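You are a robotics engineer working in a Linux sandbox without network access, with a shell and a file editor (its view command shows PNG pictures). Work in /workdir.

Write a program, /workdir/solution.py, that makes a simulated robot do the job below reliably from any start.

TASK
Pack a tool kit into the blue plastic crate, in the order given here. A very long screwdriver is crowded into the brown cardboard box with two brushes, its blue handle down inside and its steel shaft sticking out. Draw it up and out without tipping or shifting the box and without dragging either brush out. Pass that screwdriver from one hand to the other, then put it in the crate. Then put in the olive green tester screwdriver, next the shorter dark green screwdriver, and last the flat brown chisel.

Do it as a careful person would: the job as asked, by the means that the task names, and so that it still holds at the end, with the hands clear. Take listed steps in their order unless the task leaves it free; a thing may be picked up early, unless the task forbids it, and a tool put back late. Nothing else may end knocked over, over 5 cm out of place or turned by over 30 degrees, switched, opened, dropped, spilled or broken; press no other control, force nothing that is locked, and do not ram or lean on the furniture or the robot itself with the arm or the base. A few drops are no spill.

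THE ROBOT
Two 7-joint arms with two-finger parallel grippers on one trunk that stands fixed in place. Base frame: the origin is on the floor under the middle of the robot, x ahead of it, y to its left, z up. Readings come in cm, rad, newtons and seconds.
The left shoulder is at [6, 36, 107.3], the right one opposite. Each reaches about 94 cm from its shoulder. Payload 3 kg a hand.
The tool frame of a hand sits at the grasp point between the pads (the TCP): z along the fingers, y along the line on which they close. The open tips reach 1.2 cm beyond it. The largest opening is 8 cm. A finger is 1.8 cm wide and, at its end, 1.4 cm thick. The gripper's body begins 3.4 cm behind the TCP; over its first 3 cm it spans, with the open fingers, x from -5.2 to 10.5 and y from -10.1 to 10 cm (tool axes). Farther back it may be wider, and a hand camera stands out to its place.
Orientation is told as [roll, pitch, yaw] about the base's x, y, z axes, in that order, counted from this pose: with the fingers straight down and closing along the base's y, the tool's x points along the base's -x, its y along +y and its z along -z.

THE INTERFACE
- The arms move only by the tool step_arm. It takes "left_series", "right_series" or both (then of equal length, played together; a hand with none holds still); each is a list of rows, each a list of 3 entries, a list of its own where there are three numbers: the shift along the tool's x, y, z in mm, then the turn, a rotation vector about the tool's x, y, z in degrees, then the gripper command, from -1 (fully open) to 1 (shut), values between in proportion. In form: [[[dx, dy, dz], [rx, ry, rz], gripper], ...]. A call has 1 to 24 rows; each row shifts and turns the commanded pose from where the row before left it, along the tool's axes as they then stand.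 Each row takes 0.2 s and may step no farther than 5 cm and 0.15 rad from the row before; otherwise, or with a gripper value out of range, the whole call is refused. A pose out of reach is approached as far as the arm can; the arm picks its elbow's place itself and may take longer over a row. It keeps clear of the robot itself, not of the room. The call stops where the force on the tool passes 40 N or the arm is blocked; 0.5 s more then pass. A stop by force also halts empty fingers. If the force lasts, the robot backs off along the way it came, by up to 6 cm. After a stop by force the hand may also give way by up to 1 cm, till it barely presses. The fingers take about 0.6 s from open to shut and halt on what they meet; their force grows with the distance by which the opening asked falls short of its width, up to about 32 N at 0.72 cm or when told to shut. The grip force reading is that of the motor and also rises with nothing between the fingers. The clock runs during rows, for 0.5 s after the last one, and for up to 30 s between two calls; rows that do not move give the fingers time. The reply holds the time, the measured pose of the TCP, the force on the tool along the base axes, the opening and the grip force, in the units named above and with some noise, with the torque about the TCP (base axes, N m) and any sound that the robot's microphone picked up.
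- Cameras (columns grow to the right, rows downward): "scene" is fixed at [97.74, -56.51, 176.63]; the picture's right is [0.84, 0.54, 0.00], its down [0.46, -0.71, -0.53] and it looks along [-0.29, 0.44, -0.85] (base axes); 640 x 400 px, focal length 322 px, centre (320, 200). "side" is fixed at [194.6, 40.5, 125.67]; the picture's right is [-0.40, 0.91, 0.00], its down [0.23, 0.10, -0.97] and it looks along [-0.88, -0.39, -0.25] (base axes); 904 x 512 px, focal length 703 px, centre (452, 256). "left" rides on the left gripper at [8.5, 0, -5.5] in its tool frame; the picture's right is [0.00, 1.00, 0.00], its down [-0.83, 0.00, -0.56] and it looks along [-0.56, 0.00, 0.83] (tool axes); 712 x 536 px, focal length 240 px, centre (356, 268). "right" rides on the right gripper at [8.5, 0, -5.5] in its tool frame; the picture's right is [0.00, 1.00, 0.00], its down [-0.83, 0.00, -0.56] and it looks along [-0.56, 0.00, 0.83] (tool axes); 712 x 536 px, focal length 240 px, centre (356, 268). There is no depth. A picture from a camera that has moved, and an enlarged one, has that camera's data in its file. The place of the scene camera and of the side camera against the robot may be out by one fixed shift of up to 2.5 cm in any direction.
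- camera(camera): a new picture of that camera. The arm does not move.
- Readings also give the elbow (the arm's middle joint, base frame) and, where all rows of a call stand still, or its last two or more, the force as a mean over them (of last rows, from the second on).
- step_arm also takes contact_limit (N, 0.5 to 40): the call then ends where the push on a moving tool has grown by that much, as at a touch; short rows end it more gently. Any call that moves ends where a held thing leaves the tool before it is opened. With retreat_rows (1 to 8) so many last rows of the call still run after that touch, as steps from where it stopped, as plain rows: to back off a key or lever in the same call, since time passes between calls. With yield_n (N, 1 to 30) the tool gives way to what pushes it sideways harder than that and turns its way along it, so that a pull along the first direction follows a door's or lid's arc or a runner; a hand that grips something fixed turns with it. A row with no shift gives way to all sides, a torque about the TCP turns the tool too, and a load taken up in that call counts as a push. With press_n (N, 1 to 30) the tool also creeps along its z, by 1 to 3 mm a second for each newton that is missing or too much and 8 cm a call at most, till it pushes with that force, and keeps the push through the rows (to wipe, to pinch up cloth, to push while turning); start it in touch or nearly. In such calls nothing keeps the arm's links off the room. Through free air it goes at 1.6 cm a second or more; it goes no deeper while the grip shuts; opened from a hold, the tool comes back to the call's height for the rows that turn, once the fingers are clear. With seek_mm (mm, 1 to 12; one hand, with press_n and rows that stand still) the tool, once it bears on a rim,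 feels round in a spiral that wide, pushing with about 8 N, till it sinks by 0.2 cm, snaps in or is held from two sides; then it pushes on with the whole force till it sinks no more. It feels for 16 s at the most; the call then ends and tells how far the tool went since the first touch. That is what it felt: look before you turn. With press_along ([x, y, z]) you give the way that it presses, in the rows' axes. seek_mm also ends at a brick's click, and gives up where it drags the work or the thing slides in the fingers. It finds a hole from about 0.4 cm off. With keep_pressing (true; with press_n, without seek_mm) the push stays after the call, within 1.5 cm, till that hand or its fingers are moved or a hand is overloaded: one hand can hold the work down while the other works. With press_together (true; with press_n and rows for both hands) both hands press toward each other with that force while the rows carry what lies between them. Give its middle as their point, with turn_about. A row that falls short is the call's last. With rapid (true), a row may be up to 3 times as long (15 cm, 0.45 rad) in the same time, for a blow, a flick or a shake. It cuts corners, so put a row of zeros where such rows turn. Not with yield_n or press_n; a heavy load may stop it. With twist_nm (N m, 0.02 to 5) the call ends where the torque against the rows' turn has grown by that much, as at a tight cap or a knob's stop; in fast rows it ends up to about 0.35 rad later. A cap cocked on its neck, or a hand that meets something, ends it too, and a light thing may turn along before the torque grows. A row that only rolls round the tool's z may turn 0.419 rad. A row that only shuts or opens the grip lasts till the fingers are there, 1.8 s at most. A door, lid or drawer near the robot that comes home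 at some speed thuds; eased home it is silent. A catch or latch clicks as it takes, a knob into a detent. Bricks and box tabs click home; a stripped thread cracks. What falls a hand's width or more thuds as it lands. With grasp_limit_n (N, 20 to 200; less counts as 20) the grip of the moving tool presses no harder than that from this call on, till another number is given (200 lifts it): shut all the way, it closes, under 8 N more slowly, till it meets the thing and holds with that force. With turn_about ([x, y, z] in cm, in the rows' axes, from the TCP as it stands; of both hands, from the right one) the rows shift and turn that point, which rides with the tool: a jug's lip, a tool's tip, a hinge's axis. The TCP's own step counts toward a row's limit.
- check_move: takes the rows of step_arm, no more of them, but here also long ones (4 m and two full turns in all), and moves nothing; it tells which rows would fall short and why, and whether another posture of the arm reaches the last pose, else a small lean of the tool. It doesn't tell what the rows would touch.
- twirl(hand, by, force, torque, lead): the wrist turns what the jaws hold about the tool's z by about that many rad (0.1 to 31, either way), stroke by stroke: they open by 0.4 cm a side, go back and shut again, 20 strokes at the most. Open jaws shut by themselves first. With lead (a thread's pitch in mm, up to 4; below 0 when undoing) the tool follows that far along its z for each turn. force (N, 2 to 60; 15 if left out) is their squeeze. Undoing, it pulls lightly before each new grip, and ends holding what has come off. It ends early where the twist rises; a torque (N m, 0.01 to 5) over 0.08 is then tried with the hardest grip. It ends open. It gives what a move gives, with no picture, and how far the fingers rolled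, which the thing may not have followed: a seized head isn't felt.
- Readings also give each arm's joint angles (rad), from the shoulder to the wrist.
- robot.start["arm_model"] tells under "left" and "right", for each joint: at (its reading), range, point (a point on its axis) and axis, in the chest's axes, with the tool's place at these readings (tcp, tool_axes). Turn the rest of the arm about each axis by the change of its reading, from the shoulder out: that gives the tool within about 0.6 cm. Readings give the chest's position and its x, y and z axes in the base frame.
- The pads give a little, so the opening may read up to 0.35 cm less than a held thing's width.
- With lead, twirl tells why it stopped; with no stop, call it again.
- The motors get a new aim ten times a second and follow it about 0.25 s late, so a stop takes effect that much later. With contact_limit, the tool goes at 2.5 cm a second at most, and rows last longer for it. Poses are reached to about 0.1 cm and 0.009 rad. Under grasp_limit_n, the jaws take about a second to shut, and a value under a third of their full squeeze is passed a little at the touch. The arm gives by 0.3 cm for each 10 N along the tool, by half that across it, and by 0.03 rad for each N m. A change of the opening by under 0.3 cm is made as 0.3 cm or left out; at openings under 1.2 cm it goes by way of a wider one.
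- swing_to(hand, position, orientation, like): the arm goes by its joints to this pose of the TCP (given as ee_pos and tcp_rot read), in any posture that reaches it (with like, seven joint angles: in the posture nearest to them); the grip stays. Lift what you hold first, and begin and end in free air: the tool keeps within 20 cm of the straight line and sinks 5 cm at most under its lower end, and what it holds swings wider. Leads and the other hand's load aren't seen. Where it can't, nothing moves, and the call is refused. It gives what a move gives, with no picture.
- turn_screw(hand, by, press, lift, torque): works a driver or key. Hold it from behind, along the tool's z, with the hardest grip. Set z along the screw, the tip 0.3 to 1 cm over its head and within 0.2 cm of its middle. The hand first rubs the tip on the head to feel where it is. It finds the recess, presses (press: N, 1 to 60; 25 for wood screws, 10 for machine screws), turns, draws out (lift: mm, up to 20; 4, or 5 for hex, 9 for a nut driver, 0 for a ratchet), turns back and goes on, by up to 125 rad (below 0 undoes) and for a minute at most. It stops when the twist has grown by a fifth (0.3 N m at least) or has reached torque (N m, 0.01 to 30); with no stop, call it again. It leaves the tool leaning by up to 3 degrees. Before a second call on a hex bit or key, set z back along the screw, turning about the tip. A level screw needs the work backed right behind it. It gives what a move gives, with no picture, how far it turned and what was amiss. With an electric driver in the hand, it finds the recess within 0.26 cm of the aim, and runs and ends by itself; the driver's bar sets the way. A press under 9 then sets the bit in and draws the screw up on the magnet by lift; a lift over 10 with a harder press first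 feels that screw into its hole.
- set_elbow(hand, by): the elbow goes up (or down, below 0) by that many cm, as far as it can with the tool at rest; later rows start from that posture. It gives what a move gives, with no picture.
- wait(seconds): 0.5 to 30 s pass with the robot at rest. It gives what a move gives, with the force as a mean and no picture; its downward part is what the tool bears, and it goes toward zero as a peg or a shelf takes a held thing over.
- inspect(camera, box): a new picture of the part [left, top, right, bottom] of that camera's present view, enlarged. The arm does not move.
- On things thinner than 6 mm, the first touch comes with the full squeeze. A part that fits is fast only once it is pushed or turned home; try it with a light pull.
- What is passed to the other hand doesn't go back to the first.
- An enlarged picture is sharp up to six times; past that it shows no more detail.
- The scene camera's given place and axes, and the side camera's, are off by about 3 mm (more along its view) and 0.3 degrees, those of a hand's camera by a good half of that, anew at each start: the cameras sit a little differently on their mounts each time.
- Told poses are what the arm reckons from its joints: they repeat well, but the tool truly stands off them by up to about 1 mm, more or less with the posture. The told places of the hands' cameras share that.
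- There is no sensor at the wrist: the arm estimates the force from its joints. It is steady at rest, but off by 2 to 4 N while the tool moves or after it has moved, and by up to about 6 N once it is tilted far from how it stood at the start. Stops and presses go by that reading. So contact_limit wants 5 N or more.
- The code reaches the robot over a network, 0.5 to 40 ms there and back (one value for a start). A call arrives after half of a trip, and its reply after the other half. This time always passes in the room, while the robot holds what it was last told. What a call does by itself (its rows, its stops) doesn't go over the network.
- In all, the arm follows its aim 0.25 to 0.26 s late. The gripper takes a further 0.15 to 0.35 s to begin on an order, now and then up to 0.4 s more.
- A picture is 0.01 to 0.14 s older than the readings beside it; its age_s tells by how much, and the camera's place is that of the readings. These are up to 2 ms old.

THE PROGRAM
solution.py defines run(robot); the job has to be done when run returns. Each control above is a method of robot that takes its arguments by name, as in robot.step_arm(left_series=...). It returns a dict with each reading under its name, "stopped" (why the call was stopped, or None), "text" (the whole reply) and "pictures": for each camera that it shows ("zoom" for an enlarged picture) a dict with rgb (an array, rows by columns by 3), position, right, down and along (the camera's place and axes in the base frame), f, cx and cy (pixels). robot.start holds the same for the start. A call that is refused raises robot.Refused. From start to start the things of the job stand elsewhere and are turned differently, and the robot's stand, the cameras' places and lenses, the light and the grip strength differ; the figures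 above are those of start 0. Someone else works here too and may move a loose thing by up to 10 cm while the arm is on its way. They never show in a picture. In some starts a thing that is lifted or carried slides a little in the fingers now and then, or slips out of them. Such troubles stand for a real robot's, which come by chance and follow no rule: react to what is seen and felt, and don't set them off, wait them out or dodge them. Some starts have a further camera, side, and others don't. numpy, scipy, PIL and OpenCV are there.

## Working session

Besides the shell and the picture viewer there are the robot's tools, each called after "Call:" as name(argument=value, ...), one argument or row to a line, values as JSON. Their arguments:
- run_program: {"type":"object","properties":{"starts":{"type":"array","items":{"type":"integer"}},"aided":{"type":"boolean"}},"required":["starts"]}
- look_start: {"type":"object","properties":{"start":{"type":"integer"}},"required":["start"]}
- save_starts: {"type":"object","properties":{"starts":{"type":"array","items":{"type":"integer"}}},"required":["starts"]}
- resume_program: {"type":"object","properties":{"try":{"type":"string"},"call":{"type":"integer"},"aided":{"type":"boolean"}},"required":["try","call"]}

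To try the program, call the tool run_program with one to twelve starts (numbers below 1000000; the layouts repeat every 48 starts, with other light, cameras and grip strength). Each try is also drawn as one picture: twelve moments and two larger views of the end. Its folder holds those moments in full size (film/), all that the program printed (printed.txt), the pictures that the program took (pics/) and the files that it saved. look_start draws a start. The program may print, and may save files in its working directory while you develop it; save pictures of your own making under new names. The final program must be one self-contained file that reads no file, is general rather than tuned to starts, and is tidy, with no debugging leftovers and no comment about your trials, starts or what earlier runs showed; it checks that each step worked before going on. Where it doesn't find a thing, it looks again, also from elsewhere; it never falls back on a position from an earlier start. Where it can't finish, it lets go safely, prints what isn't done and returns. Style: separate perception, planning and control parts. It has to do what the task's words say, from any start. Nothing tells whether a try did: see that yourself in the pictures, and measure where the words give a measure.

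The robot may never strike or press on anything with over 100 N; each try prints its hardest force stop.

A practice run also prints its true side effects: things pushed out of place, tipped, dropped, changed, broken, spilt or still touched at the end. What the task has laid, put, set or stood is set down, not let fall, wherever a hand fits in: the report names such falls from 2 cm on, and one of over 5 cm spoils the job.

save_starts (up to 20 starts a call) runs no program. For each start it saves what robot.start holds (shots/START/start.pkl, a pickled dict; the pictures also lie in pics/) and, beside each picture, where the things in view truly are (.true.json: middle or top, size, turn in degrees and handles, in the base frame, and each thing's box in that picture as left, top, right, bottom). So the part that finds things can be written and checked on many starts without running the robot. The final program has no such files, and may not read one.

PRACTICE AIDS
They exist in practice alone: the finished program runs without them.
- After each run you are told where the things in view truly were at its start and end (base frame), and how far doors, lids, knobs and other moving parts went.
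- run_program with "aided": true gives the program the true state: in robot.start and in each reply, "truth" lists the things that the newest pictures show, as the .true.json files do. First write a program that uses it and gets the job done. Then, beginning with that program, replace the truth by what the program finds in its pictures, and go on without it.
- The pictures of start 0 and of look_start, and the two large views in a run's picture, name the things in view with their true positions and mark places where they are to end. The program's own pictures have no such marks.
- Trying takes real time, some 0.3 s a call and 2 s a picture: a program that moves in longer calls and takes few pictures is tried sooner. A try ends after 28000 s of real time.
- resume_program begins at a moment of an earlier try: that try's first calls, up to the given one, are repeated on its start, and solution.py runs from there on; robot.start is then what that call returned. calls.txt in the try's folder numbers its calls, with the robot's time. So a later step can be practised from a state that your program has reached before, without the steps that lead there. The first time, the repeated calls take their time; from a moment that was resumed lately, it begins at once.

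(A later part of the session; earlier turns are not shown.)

```bash
cd /workdir && ls -la . src dev runs && cat src/a_models.py
```

```text
.:
total 72
drwxr-xr-x  8 agent agent  4096 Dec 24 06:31 .
drwxr-xr-x 22 root  root   4096 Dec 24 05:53 ..
drwxr-xr-x  2 agent agent  4096 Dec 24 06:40 dev
drwxr-xr-x  2 agent agent  4096 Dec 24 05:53 pics
drwxr-xr-x 23 agent agent  4096 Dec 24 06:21 runs
drwxr-xr-x 62 agent agent  4096 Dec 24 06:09 shots
-rw-r--r--  1 agent agent 35969 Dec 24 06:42 solution.py
drwxr-xr-x  2 agent agent  4096 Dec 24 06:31 src
drwxr-xr-x  3 agent agent  4096 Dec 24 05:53 start0

dev:
total 121692
drwxr-xr-x 2 agent agent     4096 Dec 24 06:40 .
drwxr-xr-x 8 agent agent     4096 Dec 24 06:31 ..
-rw-r--r-- 1 agent agent     1545 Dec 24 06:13 base.py
-rw-r--r-- 1 agent agent      310 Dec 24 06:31 build.py
-rw-r--r-- 1 agent agent  7519452 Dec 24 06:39 cloud150.pkl
-rw-r--r-- 1 agent agent  7688796 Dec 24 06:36 cloud162.pkl
-rw-r--r-- 1 agent agent  9383316 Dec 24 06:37 cloud164.pkl
-rw-r--r-- 1 agent agent  8141532 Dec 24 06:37 cloud170.pkl
-rw-r--r-- 1 agent agent  8959344 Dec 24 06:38 cloud180.pkl
-rw-r--r-- 1 agent agent  9448584 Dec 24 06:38 cloud181.pkl
-rw-r--r-- 1 agent agent    35969 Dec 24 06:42 core.py
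-rw-r--r-- 1 agent agent     1018 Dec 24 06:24 crops.py
-rw-r--r-- 1 agent agent      353 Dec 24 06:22 data.py
-rw-r--r-- 1 agent agent      318 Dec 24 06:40 draw.py
-rw-r--r-- 1 agent agent  2726973 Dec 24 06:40 m1.png
-rw-r--r-- 1 agent agent      793 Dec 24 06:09 mont.py
-rw-r--r-- 1 agent agent 11045240 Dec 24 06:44 room150.pkl
-rw-r--r-- 1 agent agent 10804915 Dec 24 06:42 room162.pkl
-rw-r--r-- 1 agent agent 12711977 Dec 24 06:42 room164.pkl
-rw-r--r-- 1 agent agent 12480401 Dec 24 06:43 room170.pkl
-rw-r--r-- 1 agent agent 12285825 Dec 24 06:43 room180.pkl
-rw-r--r-- 1 agent agent 11309649 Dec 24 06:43 room181.pkl
-rw-r--r-- 1 agent agent     3382 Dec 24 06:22 st.py
-rw-r--r-- 1 agent agent     2001 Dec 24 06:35 t_col.py
-rw-r--r-- 1 agent agent     3048 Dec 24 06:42 t_perc.py
-rw-r--r-- 1 agent agent      875 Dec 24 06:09 tab.py

runs:
total 92
drwxr-xr-x 23 agent agent 4096 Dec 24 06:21 .
drwxr-xr-x  8 agent agent 4096 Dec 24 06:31 ..
drwxr-xr-x  3 agent agent 4096 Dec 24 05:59 002_start1
drwxr-xr-x  4 agent agent 4096 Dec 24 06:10 005_start0
drwxr-xr-x  4 agent agent 4096 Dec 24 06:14 006_start0
drwxr-xr-x  4 agent agent 4096 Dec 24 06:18 007_start100
drwxr-xr-x  4 agent agent 4096 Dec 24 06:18 007_start102
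drwxr-xr-x  4 agent agent 4096 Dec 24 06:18 007_start114
drwxr-xr-x  4 agent agent 4096 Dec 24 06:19 007_start116
drwxr-xr-x  4 agent agent 4096 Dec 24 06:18 007_start118
drwxr-xr-x  4 agent agent 4096 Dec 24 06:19 007_start122
drwxr-xr-x  4 agent agent 4096 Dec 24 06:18 007_start123
drwxr-xr-x  4 agent agent 4096 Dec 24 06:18 007_start130
drwxr-xr-x  4 agent agent 4096 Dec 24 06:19 007_start132
drwxr-xr-x  4 agent agent 4096 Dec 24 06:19 007_start133
drwxr-xr-x  4 agent agent 4096 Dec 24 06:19 007_start140
drwxr-xr-x  4 agent agent 4096 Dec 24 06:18 007_start99
drwxr-xr-x  4 agent agent 4096 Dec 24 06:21 008_start150
drwxr-xr-x  4 agent agent 4096 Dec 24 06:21 008_start162
drwxr-xr-x  4 agent agent 4096 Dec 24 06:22 008_start164
drwxr-xr-x  4 agent agent 4096 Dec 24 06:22 008_start170
drwxr-xr-x  4 agent agent 4096 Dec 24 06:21 008_start180
drwxr-xr-x  4 agent agent 4096 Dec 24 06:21 008_start181

src:
total 48
drwxr-xr-x 2 agent agent  4096 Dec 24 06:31 .
drwxr-xr-x 8 agent agent  4096 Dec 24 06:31 ..
-rw-r--r-- 1 agent agent  9750 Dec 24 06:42 a_models.py
-rw-r--r-- 1 agent agent 26219 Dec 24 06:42 b_perception.py
"""Packs a tool kit into the blue crate with two arms.

Parts: geometry and models, perception, planning, control, and the job itself.
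Lengths are in cm, angles in rad, poses are 4x4 matrices in the base frame.
"""
import itertools
from dataclasses import dataclass

import cv2
import numpy as np
from scipy import ndimage, spatial
from scipy.spatial.transform import Rotation

# =============================================================================
# Geometry and models
# =============================================================================

EX, EY, EZ = np.eye(3)
FINGERS_DOWN = np.diag([-1.0, 1.0, -1.0])
OTHER = {"left": "right", "right": "left"}
SIDE = {"left": 1.0, "right": -1.0}

CRATE_SIZE = np.array([40.0, 30.0, 17.0])
CRATE_WALL = 1.9
CRATE_FLOOR = 1.2
BOX_SIZE = np.array([17.0, 13.0, 15.0])

FULL_OPENING = 8.0
TIP_REACH = 1.2
PAD_HALF_WIDTH = 0.9


class Setback(Exception):
    """A step did not work; the job may look again and retry it."""


def unit(v):
    return v / np.maximum(np.linalg.norm(v, axis=-1, keepdims=True), 1e-9)


def wrap(angle):
    return (angle + np.pi) % (2 * np.pi) - np.pi


def spin(axis, angle=1.0):
    """Rotation matrices about an axis, or from rotation vectors."""
    vec = np.asarray(axis, float) * np.asarray(angle, float)[..., None]
    return Rotation.from_rotvec(vec.reshape(-1, 3)).as_matrix().reshape(vec.shape + (3,))


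def pose(rot=np.eye(3), pos=(0.0, 0.0, 0.0)):
    rot, pos = np.asarray(rot, float), np.asarray(pos, float)
    out = np.zeros(np.broadcast_shapes(rot.shape[:-2], pos.shape[:-1]) + (4, 4))
    out[..., :3, :3], out[..., :3, 3], out[..., 3, 3] = rot, pos, 1.0
    return out


def shifted(T, by):
    return pose(T[..., :3, :3], T[..., :3, 3] + by)


def inverse(T):
    return np.linalg.inv(T)


def carry(T, points):
    """Points (m, 3) of the frame(s) T, told in the outer frame."""
    return points @ np.swapaxes(T[..., :3, :3], -1, -2) + T[..., None, :3, 3]


def heading(T):
    return np.arctan2(T[..., 1, 0], T[..., 0, 0])


def gap(A, B):
    """Distance and angle between two poses."""
    turn = Rotation.from_matrix(A[:3, :3].T @ B[:3, :3]).magnitude()
    return np.linalg.norm(A[:3, 3] - B[:3, 3]), turn


def hand_pose(pos, yaw=0.0, pitch=0.0):
    return pose(spin(EZ, yaw) @ spin(EY, pitch) @ FINGERS_DOWN, pos)


def combinations(*axes):
    """Every combination of the values, as one flat array for each axis."""
    return [g.ravel() for g in np.meshgrid(*axes, indexing="ij")]


def corners(low, high):
    return np.array(list(itertools.product(*zip(low, high))), float)


def chain(a, b, radius, step=None):
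    """Balls (x, y, z, radius) that fill a rod from a to b."""
    a, b = np.asarray(a, float), np.asarray(b, float)
    count = int(np.ceil(np.linalg.norm(b - a) / (step or max(radius, 0.8)))) + 1
    return np.c_[np.linspace(a, b, count), np.full(count, radius)]


def finger_balls(opening):
    balls = []
    for side, x in itertools.product((-1, 1), (-0.3, 0.3)):
        y = opening / 2
        balls.append(chain((x, side * (y + 0.7), 0.5), (x, side * (y + 0.7), -0.6), 0.7))
        balls.append(chain((x, side * (y + 1.4), -1.5), (x, side * (y + 1.9), -3.0), 0.8))
    return np.vstack(balls)


def palm_balls():
    """The gripper's body, its camera and the flange, in the tool frame."""
    balls = [chain((0, -8, z), (0, 8, z), 2.3) for z in (-5.8, -8.2, -10.6)]
    balls += [chain((0, -4, z), (0, 4, z), 3.1) for z in (-6.7, -9.0)]
    for x in (-1.0, 1.0):
        balls.append(chain((x, -9, -4.6), (x, 9, -4.6), 1.2, 1.5))
        for y in (-1.0, 1.0):
            balls.append(chain((x, 9.1 * y, -6.0), (x, 9.1 * y, -11.7), 1.2, 1.5))
        balls.append(chain((-4.2, x, -5.3), (-4.2, x, -7.6), 1.05))
    balls.append(chain((8.7, 0, -5.8), (8.8, 0, -6.4), 2.0))
    balls.append(chain((7.0, 0, -7.2), (3.0, 0, -9.2), 0.9, 1.5))
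    balls.append(chain((0, -6.8, -13), (0, 6.8, -13), 2.7))
    balls.append(chain((0, 0, -13.2), (0, 0, -24), 4.7, 2.7))
    return np.vstack(balls)


PALM = palm_balls()


def hand_balls(opening):
    return np.vstack([finger_balls(opening), PALM])


def place_balls(T, balls):
    centres = carry(T, balls[:, :3])
    return np.concatenate([centres, np.broadcast_to(balls[:, 3:], centres.shape[:-1] + (1,))], -1)


@dataclass(frozen=True)
class Tool:
    """A tool of the kit. Its frame sits on its axis at the butt, x toward the tip."""
    name: str
    colour: str
    profile: tuple      # (distance from the butt, half width)
    handle: float       # length of the coloured part
    lying: float        # height of the butt's axis when the tool lies
    slope: float        # dip of the axis toward the tip when it lies
    balance: float      # distance of the centre of mass from the butt
    grips: tuple        # distances from the butt at which it may be held
    flat: bool = False

    @property
    def length(self):
        return self.profile[-1][0]

    def radius(self, s):
        return np.interp(s, *zip(*self.profile))

    def balls(self):
        s = np.linspace(0, self.length, int(self.length / 0.9))
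        r = np.full_like(s, self.lying) if self.flat else self.radius(s)
        s = np.clip(s, r, self.length - r)
        offsets = (-1, 1) if self.flat else (0,)
        return np.vstack([np.c_[s, k * (self.radius(s) - r), 0 * s, r] for k in offsets])

    def lying_at(self, middle, yaw, level):
        """The pose of the tool lying on a level with its middle over (x, y)."""
        rot = spin(EZ, yaw) @ spin(EY, self.slope)
        butt = np.asarray(middle)[..., :2] - rot[..., :2, 0] * self.length / 2
        return pose(rot, np.concatenate([butt, np.full_like(butt[..., :1], level + self.lying)], -1))

    def point(self, T, s=None):
        """The point of the axis at s from the butt; the middle if s is left out."""
        s = self.length / 2 if s is None else np.asarray(s)[..., None]
        return T[..., :3, 3] + T[..., :3, 0] * s


LONG = Tool("long screwdriver", "blue",
            ((0, 1.05), (0.5, 1.52), (1.3, 1.52), (2.0, 1.15), (6.8, 1.55), (7.9, 1.05),
             (8.9, 1.2), (9.4, 0.95), (9.8, 0.7), (9.9, 0.33), (36.8, 0.33)),
            9.4, 1.72, 0.035, 11.0, (2.0, 3.5, 5.0, 6.5) + tuple(np.arange(11.5, 29.0, 1.5)))
TESTER = Tool("tester screwdriver", "olive",
              ((0, 0.42), (0.3, 0.68), (4.6, 0.7), (5.2, 0.46), (5.9, 0.56), (6.4, 0.3),
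               (6.5, 0.18), (11.8, 0.18)), 6.4, 0.71, 0.0, 4.0, (1.5, 2.5, 3.5))
SHORT = Tool("short screwdriver", "green",
             ((0, 0.45), (0.3, 0.72), (4.0, 0.76), (4.6, 0.5), (5.2, 0.62), (5.6, 0.35),
              (5.7, 0.17), (10.2, 0.17)), 5.6, 0.76, 0.0, 3.3, (1.4, 2.2, 3.0))
CHISEL = Tool("chisel", "brown", ((0, 1.05), (10.2, 1.05)), 10.2, 0.55, 0.0, 5.1,
              (3.1, 4.1, 5.1, 6.1, 7.1), flat=True)
KIT = (LONG, TESTER, SHORT, CHISEL)


def block_distance(points, T, size):
    """Signed distance to a block that stands on the origin of T."""
    local = (points - T[:3, 3]) @ T[:3, :3]
    local[..., 2] -= size[2] / 2
    over = np.abs(local) - size / 2
    return np.linalg.norm(np.maximum(over, 0), axis=-1) + np.minimum(over.max(-1), 0)


def crate_distance(points, T):
    """Signed distance to the four walls of the crate."""
    local = (points - T[:3, 3]) @ T[:3, :3]
    over = np.abs(local[..., :2]) - CRATE_SIZE[:2] / 2
    outer = np.linalg.norm(np.maximum(over, 0), axis=-1) + np.minimum(over.max(-1), 0)
    across = np.maximum(outer, -(over.max(-1) + CRATE_WALL))
    above = local[..., 2] - CRATE_SIZE[2]
    return np.hypot(np.maximum(across, 0), np.maximum(above, 0)) + np.minimum(np.maximum(across, above), 0)


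def within(points, T, size, margin=0.0):
    """Whether points lie over the footprint of a block."""
    local = (points - T[:3, 3]) @ T[:3, :3]
    return (np.abs(local[..., :2]) < size[:2] / 2 + margin).all(-1)


class Room:
    """What is known of the bench and of the things on it."""
    CELL = 0.6

    def __init__(self, level, outline, crate, box, clutter, brush):
        self.level, self.outline, self.crate, self.box = level, outline, crate, box
        self.clutter, self.brush = clutter, brush
        self.tools = {}
        self.origin = np.array([*outline.min(0) - 5, level])
        shape = np.ceil(np.array([*np.ptp(outline, axis=0) + 10, 50]) / self.CELL).astype(int)
        free = np.ones(shape, bool)
        cells = np.round((clutter - self.origin) / self.CELL).astype(int)
        free[tuple(cells[((cells > 0) & (cells < shape - 1)).all(1)].T)] = False
        self.field = np.full(shape, 99, np.float32)
        if not free.all():
            self.field[:] = ndimage.distance_transform_edt(free, self.CELL)

    def distance(self, points):
        """Distance to the crate's walls, the box and the clutter."""
        cells = np.round((points - self.origin) / self.CELL).astype(int)
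        cells = np.clip(cells, 0, np.array(self.field.shape) - 1)
        out = np.minimum(self.field[cells[..., 0], cells[..., 1], cells[..., 2]],
                         crate_distance(points, self.crate))
        if self.box is not None:
            out = np.minimum(out, block_distance(points, self.box, BOX_SIZE))
        return out

    def in_crate(self, points):
        return within(points, self.crate, CRATE_SIZE, -CRATE_WALL / 2)

    def floor(self, points):
        """Height of the surface under the points."""
        return self.level + CRATE_FLOOR * self.in_crate(points)

    def inland(self, points):
        """How far the points lie inside the bench's edge."""
        edges = unit(np.roll(self.outline, -1, 0) - self.outline)
        normals = np.c_[-edges[:, 1], edges[:, 0]]
        return (points[..., :2] @ normals.T - (self.outline * normals).sum(1)).min(-1)
```

```bash
cd /workdir && cat src/b_perception.py
```

```text
# =============================================================================
# Perception
# =============================================================================

def ramp(x, low, high):
    return np.clip((x - low) / (high - low), 0, 1)


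def sample(image, pixels):
    """Bilinear values of an image at pixels (..., 2)."""
    grid = pixels.reshape(pixels.shape[0], -1, 2).astype(np.float32)
    values = cv2.remap(image, grid, None, cv2.INTER_LINEAR, borderMode=cv2.BORDER_CONSTANT)
    return values.reshape(pixels.shape[:-1] + image.shape[2:])


def chroma(log_rgb):
    """Green against magenta, and blue against red, of logarithmic RGB values (..., 3)."""
    r, g, b = np.moveaxis(log_rgb, -1, 0)
    return 2 * g - r - b, b - r


def colour_match(log_rgb, name):
    """How well white-balanced logarithmic RGB values fit a colour, from 0 to 1."""
    green, blue = chroma(log_rgb)
    if name == "blue":
        return ramp(blue, 0.22, 0.45) * ramp(green, 0.05, -0.08)
    if name == "red":
        return ramp(green, -0.15, -0.35) * ramp(blue, -0.15, -0.35)
    if name == "green":
        return ramp(green, 0.08, 0.24) * ramp(blue, 0.05, 0.17)
    if name == "olive":
        return ramp(green, 0.08, 0.2) * ramp(blue, 0.19, 0.07)
    return ramp(green, -0.06, 0.0) * ramp(green, 0.2, 0.12) * ramp(blue, 0.02, -0.08)


def colour_cast(view):
    """A camera's tint, taken from the grey surfaces that fill most of a wide view."""
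    tints = np.c_[chroma(view.log[::4, ::4][view.clear[::4, ::4] > 0])]
    grey = np.array([0.05, -0.2])
    for radius in (0.35, 0.25, 0.15, 0.12, 0.12):
        distances = np.linalg.norm(tints - grey, axis=1)
        grey = np.median(tints[distances <= max(radius, np.percentile(distances, 5))], axis=0)
    return np.array([-grey[1], grey[0], grey[1]], np.float32) / 2


class View:
    """A picture with its camera, and a mask of the pixels that the robot does not hide."""

    def __init__(self, picture, cast=0.0):
        self.rgb = np.asarray(picture["rgb"])
        self.eye = np.asarray(picture["position"], float)
        self.focal = float(picture["f"])
        lens = [[self.focal, 0, picture["cx"] - 0.5], [0, self.focal, picture["cy"] - 0.5], [0, 0, 1]]
        self.matrix = np.array(lens) @ np.array([picture[k] for k in ("right", "down", "along")])
        self.size = self.rgb.shape[1::-1]
        self.log = np.log(cv2.GaussianBlur(self.rgb.astype(np.float32), (0, 0), 0.7) + 12) - cast
        self.clear = np.ones(self.rgb.shape[:2], np.float32)

    def project(self, points):
        p = (points - self.eye) @ self.matrix.T
        return p[..., :2] / np.maximum(p[..., 2:], 0.05)

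    def depth(self, points):
        return (points - self.eye) @ self.matrix[2]

    def homography(self, z):
        """Maps (x, y) on the level z to pixels."""
        return self.matrix @ np.array([[1, 0, -self.eye[0]], [0, 1, -self.eye[1]], [0, 0, z - self.eye[2]]])

    def blank_solid(self, mask, points):
        """Clears from a mask what the convex solid with these corners covers."""
        a, b = (points[k] for k in np.triu_indices(len(points), 1))
        da, db = self.depth(a) - 0.5, self.depth(b) - 0.5
        cut = da * db < 0
        crossings = a[cut] + (b - a)[cut] * (da[cut] / (da - db)[cut])[:, None]
        ahead = np.vstack([points[self.depth(points) >= 0.5], crossings])
        if len(ahead) > 2:
            pixels = np.clip(self.project(ahead), -2e4, 2e4).astype(np.int32)
            cv2.fillConvexPoly(mask, cv2.convexHull(pixels), 0)

    def blank_balls(self, mask, balls):
        balls = balls[self.depth(balls[:, :3]) > balls[:, 3]]
        rays = balls[:, :3] - self.eye
        depths = self.depth(balls[:, :3])
        radii = self.focal * balls[:, 3] * np.linalg.norm(rays, axis=1) / depths ** 2
        for (u, v), radius in zip(self.project(balls[:, :3]), radii):
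            if abs(u) < 4000 and abs(v) < 4000 and radius < 1500:
                cv2.circle(mask, (int(u), int(v)), int(radius) + 1, 0, -1)

    def blank_hand(self, tcp, opening):
        """Masks the hand that carries this camera."""
        self.blank_solid(self.clear, carry(tcp, corners((-2.2, -10.2, -6), (2.2, 10.2, -3.4))))
        for side in (-1, 1):
            y = opening / 2
            pad = corners((-1.05, y - 0.15, -0.7), (1.05, y + 1.55, 1.3))
            root = corners((-1.2, y + 0.9, -3.6), (1.2, y + 2.8, -2.2))
            for solid in (pad, np.vstack([pad[::2], root])):
                self.blank_solid(self.clear, carry(tcp, solid * (1, side, 1)))

    def open_to_bench(self, room):
        """The mask of pixels in which neither robot, walls, box nor clutter hide the bench."""
        mask = self.clear.copy()
        high = CRATE_SIZE * (0.5, 0.5, 1)
        for axis, side in itertools.product((0, 1), (-1, 1)):
            low = -high * (1, 1, 0)
            low[axis] = high[axis] - CRATE_WALL
            self.blank_solid(mask, carry(room.crate, corners(low, high) * (side, side, 1)))
        if room.box is not None:
            high = BOX_SIZE * (0.5, 0.5, 1)
            self.blank_solid(mask, carry(room.box, corners(-high * (1, 1, 0), high)))
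        points = room.clutter[::1 + len(room.clutter) // 6000]
        self.blank_balls(mask, np.c_[points, np.full(len(points), 0.5)])
        return mask


class Chart:
    """A grid of square cells on a level; rows run along y, columns along x."""

    def __init__(self, low, high, cell):
        self.low, self.cell = np.asarray(low, float), cell
        self.size = tuple(np.ceil((np.asarray(high) - low) / cell).astype(int))

    def warp(self, view, image, z):
        to_level = [[self.cell, 0, self.low[0]], [0, self.cell, self.low[1]], [0, 0, 1]]
        out = cv2.warpPerspective(image, view.homography(z) @ to_level, self.size,
                                  flags=cv2.INTER_LINEAR | cv2.WARP_INVERSE_MAP)
        out[view.depth(self.points(z)) < 1] = 0
        return out

    def points(self, z):
        rows, columns = np.indices(self.size[::-1])
        return np.dstack([self.place(np.dstack([columns, rows])), np.full(rows.shape, z)])

    def place(self, cells):
        return self.low + np.asarray(cells) * self.cell

    def count(self, points):
        cells = np.round((points[:, :2] - self.low) / self.cell).astype(int)
        cells = cells[((cells >= 0) & (cells < self.size)).all(1)]
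        counts = np.zeros(self.size[::-1], np.float32)
        np.add.at(counts, (cells[:, 1], cells[:, 0]), 1)
        return counts

    def mean_over(self, image, offsets):
        """For each cell, the mean of an image at the given (x, y) offsets from it."""
        reach = int(np.abs(offsets).max() / self.cell) + 2
        kernel = Chart((-reach * self.cell,) * 2, ((reach + 0.5) * self.cell,) * 2, self.cell).count(offsets)
        return cv2.filter2D(image, -1, kernel / kernel.sum(), borderType=cv2.BORDER_CONSTANT)


def rectangle_sides(length, width, yaw, step=0.2):
    """Points along the two long and the two short sides of a rectangle."""
    rot = spin(EZ, yaw)[:2, :2]
    along, across = (np.arange(step / 2, d, step) - d / 2 for d in (length, width))
    sides = [np.c_[along, np.full_like(along, k * width / 2)] for k in (-1, 1)]
    sides += [np.c_[np.full_like(across, k * length / 2), across] for k in (-1, 1)]
    return [side @ rot.T for side in sides]


# ---- depth ------------------------------------------------------------------

def stereo_cloud(centre, around, planes=96):
    """Points and their colours, from a view and four views shifted crosswise round it."""
    def detail(view):
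        return view.log - cv2.GaussianBlur(view.log, (0, 0), 4)

    def window(image):
        return cv2.blur(cv2.transform(image, np.ones((1, 3), np.float32)), (7, 7))

    nearness = np.linspace(1 / (centre.eye[2] + 30), 1 / 15, planes)
    own = detail(centre)
    own_power = window(own * own) + 3e-4
    layers = [np.dstack([detail(view), view.clear]) for view in around]
    agreement = np.empty((planes,) + centre.clear.shape, np.float16)
    for k, z in enumerate(centre.eye[2] - 1 / nearness):
        scores = []
        for view, layer in zip(around, layers):
            moved = cv2.warpPerspective(layer, view.homography(z) @ inverse(centre.homography(z)),
                                        centre.size, flags=cv2.INTER_LINEAR | cv2.WARP_INVERSE_MAP)
            seen = cv2.cvtColor(moved, cv2.COLOR_RGBA2RGB)
            score = 2 * window(own * seen) / (own_power + window(seen * seen))
            scores.append(np.where(moved[..., 3] > 0.99, score, -1))
        agreement[k] = (np.maximum(scores[0], scores[2]) + np.maximum(scores[1], scores[3])) / 2
    peak = np.clip(agreement.argmax(0), 1, planes - 2)
    below, best, above = (np.take_along_axis(agreement, peak[None] + d, 0)[0].astype(float) for d in (-1, 0, 1))
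    plane = peak + np.clip(0.5 * (below - above) / np.minimum(below - 2 * best + above, -1e-6), -0.5, 0.5)
    rival = np.full(best.shape, -1.0)
    for k in range(planes):
        rival = np.maximum(rival, np.where(np.abs(peak - k) > 3, agreement[k], -1))
    sure = (best > 0.65) & (best - rival > 0.12) & (peak < planes - 2) & (centre.clear > 0)
    patches = np.where(sure, plane * 16, -16).astype(np.int16)
    cv2.filterSpeckles(patches, -16, 60, 12)
    v, u = np.nonzero(patches > 0)
    rays = np.c_[u, v, np.ones(len(u))] @ inverse(centre.matrix).T
    drop = 1 / np.interp(plane[v, u], np.arange(planes), nearness)
    downward = rays[:, 2] < -0.25 * np.linalg.norm(rays, axis=1)
    points = centre.eye + rays * (drop / np.maximum(-rays[:, 2], 1e-3))[:, None]
    return points[downward], centre.log[v, u][downward]


def find_bench(points):
    """The bench's level and its outline, counter-clockwise."""
    counts, edges = np.histogram(points[:, 2], np.arange(40, 105, 0.5))
    level = edges[ndimage.uniform_filter1d(counts, 3).argmax()]
    for _ in range(3):
        level = np.median(points[np.abs(points[:, 2] - level) < 1.2, 2])
    chart = Chart((20, -80), (125, 80), 1.0)
    filled = chart.count(points[np.abs(points[:, 2] - level) < 1.0]) > 3
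    labels, _ = ndimage.label(ndimage.binary_dilation(filled, iterations=2))
    filled &= np.bincount(labels[filled], minlength=labels.max() + 1)[labels] > 60
    if filled.sum() < 200:
        raise Setback("the bench was not found")
    cells = np.argwhere(filled)[:, ::-1].astype(np.int32)
    return level, chart.place(cv2.convexHull(cells, clockwise=False)[:, 0])


def find_rim(points, length, width):
    """Middle, yaw and covered share of the rectangle that runs best through the points."""
    chart = Chart((30, -70), (135, 75), 0.25)
    filled = np.minimum(cv2.GaussianBlur(np.minimum(chart.count(points), 2), (0, 0), 1.3), 0.8) / 0.8
    best = (-1.0, None, None)
    for yaw in np.radians(np.arange(0, 180, 1.5)):
        score = chart.mean_over(filled, np.vstack(rectangle_sides(length, width, yaw)))
        score -= 0.5 * chart.mean_over(filled, np.vstack(rectangle_sides(length + 3, width + 3, yaw)))
        _, top, _, cell = cv2.minMaxLoc(score)
        if top > best[0]:
            best = (top, chart.place(cell), yaw)
    return best


def find_clutter(points, level, crate, box):
    """Points that fill all else that stands on the bench or reaches over it."""
    points = points[(points[:, 2] > level + 2.8) & (points[:, 2] < level + 45)]
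    points = points[block_distance(points, crate, CRATE_SIZE) > 2.0]
    if box is not None:
        points = points[block_distance(points, box, BOX_SIZE) > 1.3]
    cells, counts = np.unique(np.round(points / Room.CELL).astype(int), axis=0, return_counts=True)
    cells = cells[counts > 1]
    if not len(cells):
        return np.empty((0, 3))
    index = tuple(((cells - cells.min(0)) // 2).T)
    grid = np.zeros(np.max(index, axis=1) + 1, bool)
    grid[index] = True
    group = ndimage.label(grid, np.ones((3, 3, 3)))[0][index]
    points = cells[np.bincount(group)[group] > 12] * Room.CELL
    overhanging = points[:, 2] > level + BOX_SIZE[2] - 3
    bottom = np.where(overhanging, points[:, 2] - 1.8, level)
    columns = [points[points[:, 2] - d >= bottom] - d * EZ for d in np.arange(0, BOX_SIZE[2], Room.CELL)]
    return np.unique(np.round(np.vstack(columns), 2), axis=0)


def build_room(points, colours, views):
    """The room's model from a stereo cloud and the views that it came from."""
    level, outline = find_bench(points)
    height = points[:, 2] - level
    blue = colour_match(colours, "blue") > 0.5
    rim = blue & (np.abs(height - CRATE_SIZE[2] + 1) < 2.5)
    share, middle, yaw = find_rim(points[rim], *CRATE_SIZE[:2] - CRATE_WALL)
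    if share < 0.25:
        raise Setback("the crate was not found")
    crate = pose(spin(EZ, yaw), (*middle, level))
    crate, share = fit_crate(views, crate)
    if not share > 0.3:
        raise Setback("the crate's outline does not fit")
    loose = ~(blue & within(points, crate, CRATE_SIZE, 4.0))
    handle = points[loose & blue & (height < 5)]
    if len(handle):
        loose &= (height > 5) | (spatial.cKDTree(handle).query(points, distance_upper_bound=2.0)[0] > 2.0)
    rim = loose & ~blue & (np.abs(height - BOX_SIZE[2] + 0.4) < 1.2)
    share, middle, yaw = find_rim(points[rim], *BOX_SIZE[:2] - 0.6)
    box, brush = None, np.empty((0, 3))
    if share > 0.3:
        box = pose(spin(EZ, yaw), (*middle, level))
        red = (colour_match(colours, "red") > 0.5) & (height > BOX_SIZE[2] - 2)
        brush = points[red & within(points, box, BOX_SIZE * (1, 0.5, 1) + (28, 0, 0))]
    return Room(level, outline, crate, box, find_clutter(points[loose], level, crate, box), brush)


# ---- outline fitting --------------------------------------------------------

STEPS = 41
MIDDLE = STEPS // 2


@dataclass
class Outline:
    """Points on a thing's outline as seen from one eye."""
    points: np.ndarray
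    normals: np.ndarray
    parts: np.ndarray     # which side or end each point belongs to
    tinted: np.ndarray    # whether the thing's own colour lies just inside the point


def contrast(difference):
    return np.linalg.norm(difference, axis=-1) + 1.5 * np.std(difference, axis=-1)


def edge_profiles(view, mask, line, colour, reach):
    """How much each outline point looks like an edge at each shift along its normal,
    and whether the point is in view."""
    rays = line.points - view.eye
    half = np.maximum(0.9 * np.linalg.norm(rays, axis=1)[:, None] / view.focal, max(reach / 18, 0.05))
    tangents = unit(np.cross(line.normals, rays))[:, None]
    shifts = np.linspace(-reach, reach, STEPS)

    def look(image, across):
        places = line.points[:, None] + line.normals[:, None] * (shifts + across)[..., None]
        return sum(sample(image, view.project(places + tangents * d)) for d in (-0.15, 0, 0.15)) / 3

    step = contrast(look(view.log, -half) - look(view.log, half))
    edge = step / (step + 0.18)
    if line.tinted.any():
        inner, outer = (colour_match(look(view.log, side * 1.6 * half), colour) for side in (-1, 1))
        edge = np.where(line.tinted[:, None], (edge + np.maximum(inner - outer, 0)) / 2, edge)
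    clear = look(mask, 0 * half) > 0.99
    return edge * clear, clear[:, MIDDLE] & (view.depth(line.points) > 1)


def fit_outline(views, masks, outline, colour, T, pivot, freedoms, reaches):
    """Moves the pose T within its freedoms till its outline lies on the pictures' edges.

    A freedom is a shift and a turn about the pivot, sized to the range that is searched."""
    freedoms = np.asarray(freedoms, float)
    trials = np.random.default_rng(0).normal(0, 0.45, (1500, len(freedoms)))
    for reach in reaches:
        scale = reach / reaches[0]
        tables, slopes = [], []
        for view, mask in zip(views, masks):
            line = outline(T, view.eye)
            edge, seen = edge_profiles(view, mask, line, colour, reach)
            tables.append(edge[seen])
            slopes.append((np.c_[line.normals, np.cross(line.points - pivot, line.normals)] @ freedoms.T)[seen])
        table, slope = np.vstack(tables), np.vstack(slopes) * scale / reach * MIDDLE
        table[:, [0, -1]] = 0
        best = np.zeros(len(freedoms))
        for spread in (1.0, 0.35, 0.12):
            tried = np.vstack([best, best + trials * spread])
            index = np.clip(np.rint(tried @ slope.T).astype(int) + MIDDLE, 0, STEPS - 1)
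            total = table[np.arange(len(table)), index].sum(1)
            best = tried[np.argmax(total - 0.01 * total.max() * (tried ** 2).sum(1))]
        move = best * scale @ freedoms
        T = pose(spin(move[3:]), pivot + move[:3]) @ shifted(T, -pivot)
        pivot = pivot + move[:3]
    return T


def outline_match(views, masks, outline, colour, T, slack):
    """For each part of an outline that is in view, how far its edges stand out from
    their surroundings; and the largest share of the outline that one view shows."""
    shifts = np.linspace(-1.2, 1.2, STEPS)
    parts, matches, shown = [], [], 0.0
    for view, mask in zip(views, masks):
        line = outline(T, view.eye)
        edge, seen = edge_profiles(view, mask, line, colour, 1.2)
        match = edge[:, np.abs(shifts) < slack].max(1) - 0.7 * edge[:, shifts > slack + 0.4].mean(1)
        parts.append(line.parts[seen])
        matches.append(match[seen])
        shown = max(shown, seen.mean())
    parts, matches = np.concatenate(parts), np.concatenate(matches)
    return {k: matches[parts == k].mean() for k in np.unique(parts) if np.sum(parts == k) > 2}, shown


def level_freedoms(T, along, across, turn):
    forward = spin(EZ, heading(T))
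    return [np.r_[forward[:, 0] * along, 0, 0, 0], np.r_[forward[:, 1] * across, 0, 0, 0],
            np.r_[0, 0, 0, EZ * turn]]


def crate_outline(T, eye):
    """The crate's outer edges as they stand against the bench: the rim's, or the foot's."""
    local_eye = (eye - T[:3, 3]) @ T[:3, :3]
    points, normals = [], []
    for axis, side in itertools.product((0, 1), (-1, 1)):
        outward, along = np.eye(3)[axis] * side, np.eye(3)[1 - axis]
        half = CRATE_SIZE[axis] / 2
        if local_eye @ outward - half < 0.04 * (local_eye[2] - CRATE_SIZE[2]):
            middle = outward * half + EZ * (CRATE_SIZE[2] - 0.4)
        else:
            middle = outward * (half - 0.3) + 0.4 * EZ
        line = middle + np.linspace(-1, 1, 20)[:, None] * along * (CRATE_SIZE[1 - axis] / 2 - 3.5)
        across = unit(np.cross(along, line - local_eye))
        points.append(line)
        normals.append(across * np.sign(across @ outward)[:, None])
    return Outline(carry(T, np.vstack(points)), np.vstack(normals) @ T[:3, :3].T,
                   np.repeat(np.arange(4), 20), np.ones(80, bool))


def fit_crate(views, T):
    """The crate's pose near T and how well it fits; NaN if too little of it is in view."""
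    masks = [view.clear for view in views]
    T = fit_outline(views, masks, crate_outline, "blue", T, T[:3, 3],
                    level_freedoms(T, 2.0, 2.0, 0.08), (2.0, 1.5))
    match, _ = outline_match(views, masks, crate_outline, "blue", T, 0.55)
    ends, sides = ([m for k, m in match.items() if k // 2 == axis] for axis in (0, 1))
    return T, min(np.mean(ends), np.mean(sides)) if ends and sides else np.nan


def tool_outline(tool):
    """A function that gives a tool's outline. Its parts: the two sides, the ends, the shaft."""
    s = np.linspace(0.4, tool.handle - 0.3, 22)
    if not tool.flat:
        s = np.r_[s, np.linspace(tool.handle + 0.8, tool.length - 0.6, 10 + int(tool.length / 3))]
    widening = (tool.radius(s + 0.2) - tool.radius(s - 0.2)) / 0.4

    def outline(T, eye):
        axis = T[:3, 0]
        centres = tool.point(T, np.r_[s, 0, tool.handle]) + T[:3, 2] * tool.lying * tool.flat
        rays = unit(centres - eye)
        across = unit(np.cross(axis, rays))
        ahead = np.cross(rays, across)
        spoke = T[:3, 1] * np.sign(across @ T[:3, 1])[:, None] if tool.flat else across
        points, normals, parts = [], [], []
        for part, side in enumerate((-1, 1)):
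            points.append(centres[:-2] + side * spoke[:-2] * tool.radius(s)[:, None])
            normals.append(unit(side * across[:-2] - ahead[:-2] * widening[:, None]))
            parts.append(np.where(s < tool.handle, part, 3))
        for k, side, radius in ((-2, -1, tool.radius(0)), (-1, 1, tool.radius(tool.handle))):
            bulge = 0 if tool.flat else radius * abs(rays[k] @ axis)
            spread = np.linspace(-0.6, 0.6, 6)[:, None] * spoke[k] * radius
            points.append(centres[k] + side * ahead[k] * bulge + spread)
            normals.append(np.tile(side * ahead[k], (6, 1)))
            parts.append(np.full(6, 2))
        parts = np.concatenate(parts)
        return Outline(np.vstack(points), np.vstack(normals), parts, (parts < 3) & (not tool.flat))

    return outline


@dataclass
class Sighting:
    pose: np.ndarray
    score: float      # how well the part in view fits
    shown: float      # the share of the outline that is in view


def fit_tool(views, masks, tool, T, freedoms, reaches, pivot):
    outline = tool_outline(tool)
    T = fit_outline(views, masks, outline, tool.colour, T, pivot, freedoms, reaches)
    match, shown = outline_match(views, masks, outline, tool.colour, T, 0.2)
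    if not match:
        return Sighting(T, 0.0, 0.0)
    spine = tool.point(T, np.linspace(0.1, 0.9, 12) * tool.handle)
    skin = np.vstack([spine + T[:3, 1] * k * tool.radius(2.0) for k in (-0.5, 0, 0.5)])
    tint = np.concatenate([colour_match(sample(view.log, view.project(skin)), tool.colour)
                           [sample(mask, view.project(skin)) > 0.99] for view, mask in zip(views, masks)])
    tint = ramp(tint.mean(), 0.3, 0.7) if len(tint) > 5 else 1.0
    return Sighting(T, tint * (np.mean(list(match.values())) + min(match.values())) / 2, shown)


def fit_lying(view, mask, tool, T):
    return fit_tool([view], [mask], tool, T, level_freedoms(T, 1.6, 1.0, 2.5 / tool.length),
                    (1.6, 0.8, 0.4), tool.point(T, tool.handle / 2))


# ---- finding the tools ------------------------------------------------------

def handle_guesses(tool, view, mask, chart, z):
    """Middles and headings of the tool, from patches of its handle's colour."""
    patch = chart.warp(view, colour_match(view.log, tool.colour) * mask, z) > 0.5
    patch = cv2.morphologyEx(patch.astype(np.uint8), cv2.MORPH_CLOSE, np.ones((3, 3)))
    patch = cv2.morphologyEx(patch, cv2.MORPH_OPEN, np.ones((3, 3)))
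    count, labels, stats, _ = cv2.connectedComponentsWithStats(patch)
    share = stats[:, cv2.CC_STAT_AREA] * chart.cell ** 2 / (tool.handle * 2 * tool.radius(tool.handle / 2))
    fitting = [k for k in range(1, count) if 0.25 < share[k] < 2.5]
    for k in sorted(fitting, key=lambda k: abs(np.log(share[k])))[:3]:
        points = chart.place(np.argwhere(labels == k)[:, ::-1])
        axis = np.linalg.eigh(np.cov(points.T))[1][:, 1]
        for way in (axis, -axis):
            yield points.mean(0) + way * (tool.length - tool.handle) / 2, np.arctan2(way[1], way[0])


def bar_guesses(tool, view, mask, chart, z):
    """Middles and headings of the tool, from calm rectangles of its size with edges all round."""
    layers = np.dstack([chart.warp(view, view.log, z), chart.warp(view, mask, z)])
    length, half = int(tool.length / chart.cell), round(tool.radius(0) / chart.cell)
    side = int(np.hypot(*chart.size))
    found = []
    for degrees in range(0, 180, 3):
        turn = cv2.getRotationMatrix2D((chart.size[0] / 2, chart.size[1] / 2), degrees, 1)
        turn[:, 2] += (side - np.array(chart.size)) / 2
        turned = cv2.warpAffine(layers, turn, (side, side))
        steps = []
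        for axis, window in ((0, (5, 1)), (1, (1, 5))):
            smooth = cv2.blur(turned, window)
            before, after = np.roll(smooth, 1, axis), np.roll(smooth, -1, axis)
            step = np.sqrt(cv2.transform((after - before) ** 2, np.float32([[1, 1, 1, 0]])))
            steps.append(step / (step + 0.12) * (np.minimum(before[..., 3], after[..., 3]) > 0.99))
        lines, ends = cv2.blur(steps[0], (length, 1)), cv2.blur(steps[1], (1, 2 * half))
        ridge, ends = cv2.dilate(lines, np.ones((3, 1))), cv2.dilate(ends, np.ones((1, 3)))
        score = np.minimum(np.roll(ridge, half, 0), np.roll(ridge, -half, 0))
        score += 0.4 * np.minimum(np.roll(ends, length // 2, 1), np.roll(ends, -(length // 2), 1))
        score -= 0.5 * (ridge + np.roll(lines, 2 * half, 0) + np.roll(lines, -2 * half, 0))
        _, top, _, cell = cv2.minMaxLoc(score)
        found.append((top, chart.place(cv2.invertAffineTransform(turn) @ (*cell, 1)), np.radians(degrees)))
    chosen = []
    for _, middle, yaw in sorted(found, key=lambda row: -row[0]):
        if len(chosen) < 5 and all(np.linalg.norm(middle - other) > 2.5 for other, _ in chosen):
            chosen.append((middle, yaw))
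    return chosen


def search_chart(view, mask, room, centre, span):
    """A chart of the part of the bench within span of the centre that a view shows, or None."""
    coarse = Chart(np.asarray(centre[:2]) - span, np.asarray(centre[:2]) + span, 1.0)
    points = coarse.points(room.level)
    points = points[(coarse.warp(view, mask, room.level) > 0.99) & (room.inland(points) > -4)]
    return Chart(points.min(0)[:2] - 1, points.max(0)[:2] + 1, 0.15) if len(points) > 20 else None


def sight_tool(views, room, tool, centre, span):
    """Sightings of a tool that lies on the bench or in the crate, the best first."""
    sightings = []
    for view in views:
        mask = view.open_to_bench(room)
        chart = search_chart(view, mask, room, centre, span)
        if chart is None:
            continue
        guess = bar_guesses if tool.flat else handle_guesses
        z = room.floor(np.asarray(centre)) + tool.lying * (1 + tool.flat)
        for middle, yaw in guess(tool, view, mask, chart, z):
            if room.inland(middle) > -2:
                T = tool.lying_at(middle, yaw, room.floor(np.r_[middle, 0]))
                sightings.append(fit_lying(view, mask, tool, T))
    sightings = [s for s in sightings if s.shown > 0.4]
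    return sorted(sightings, key=lambda s: -s.score * min(s.shown + 0.3, 1))
```

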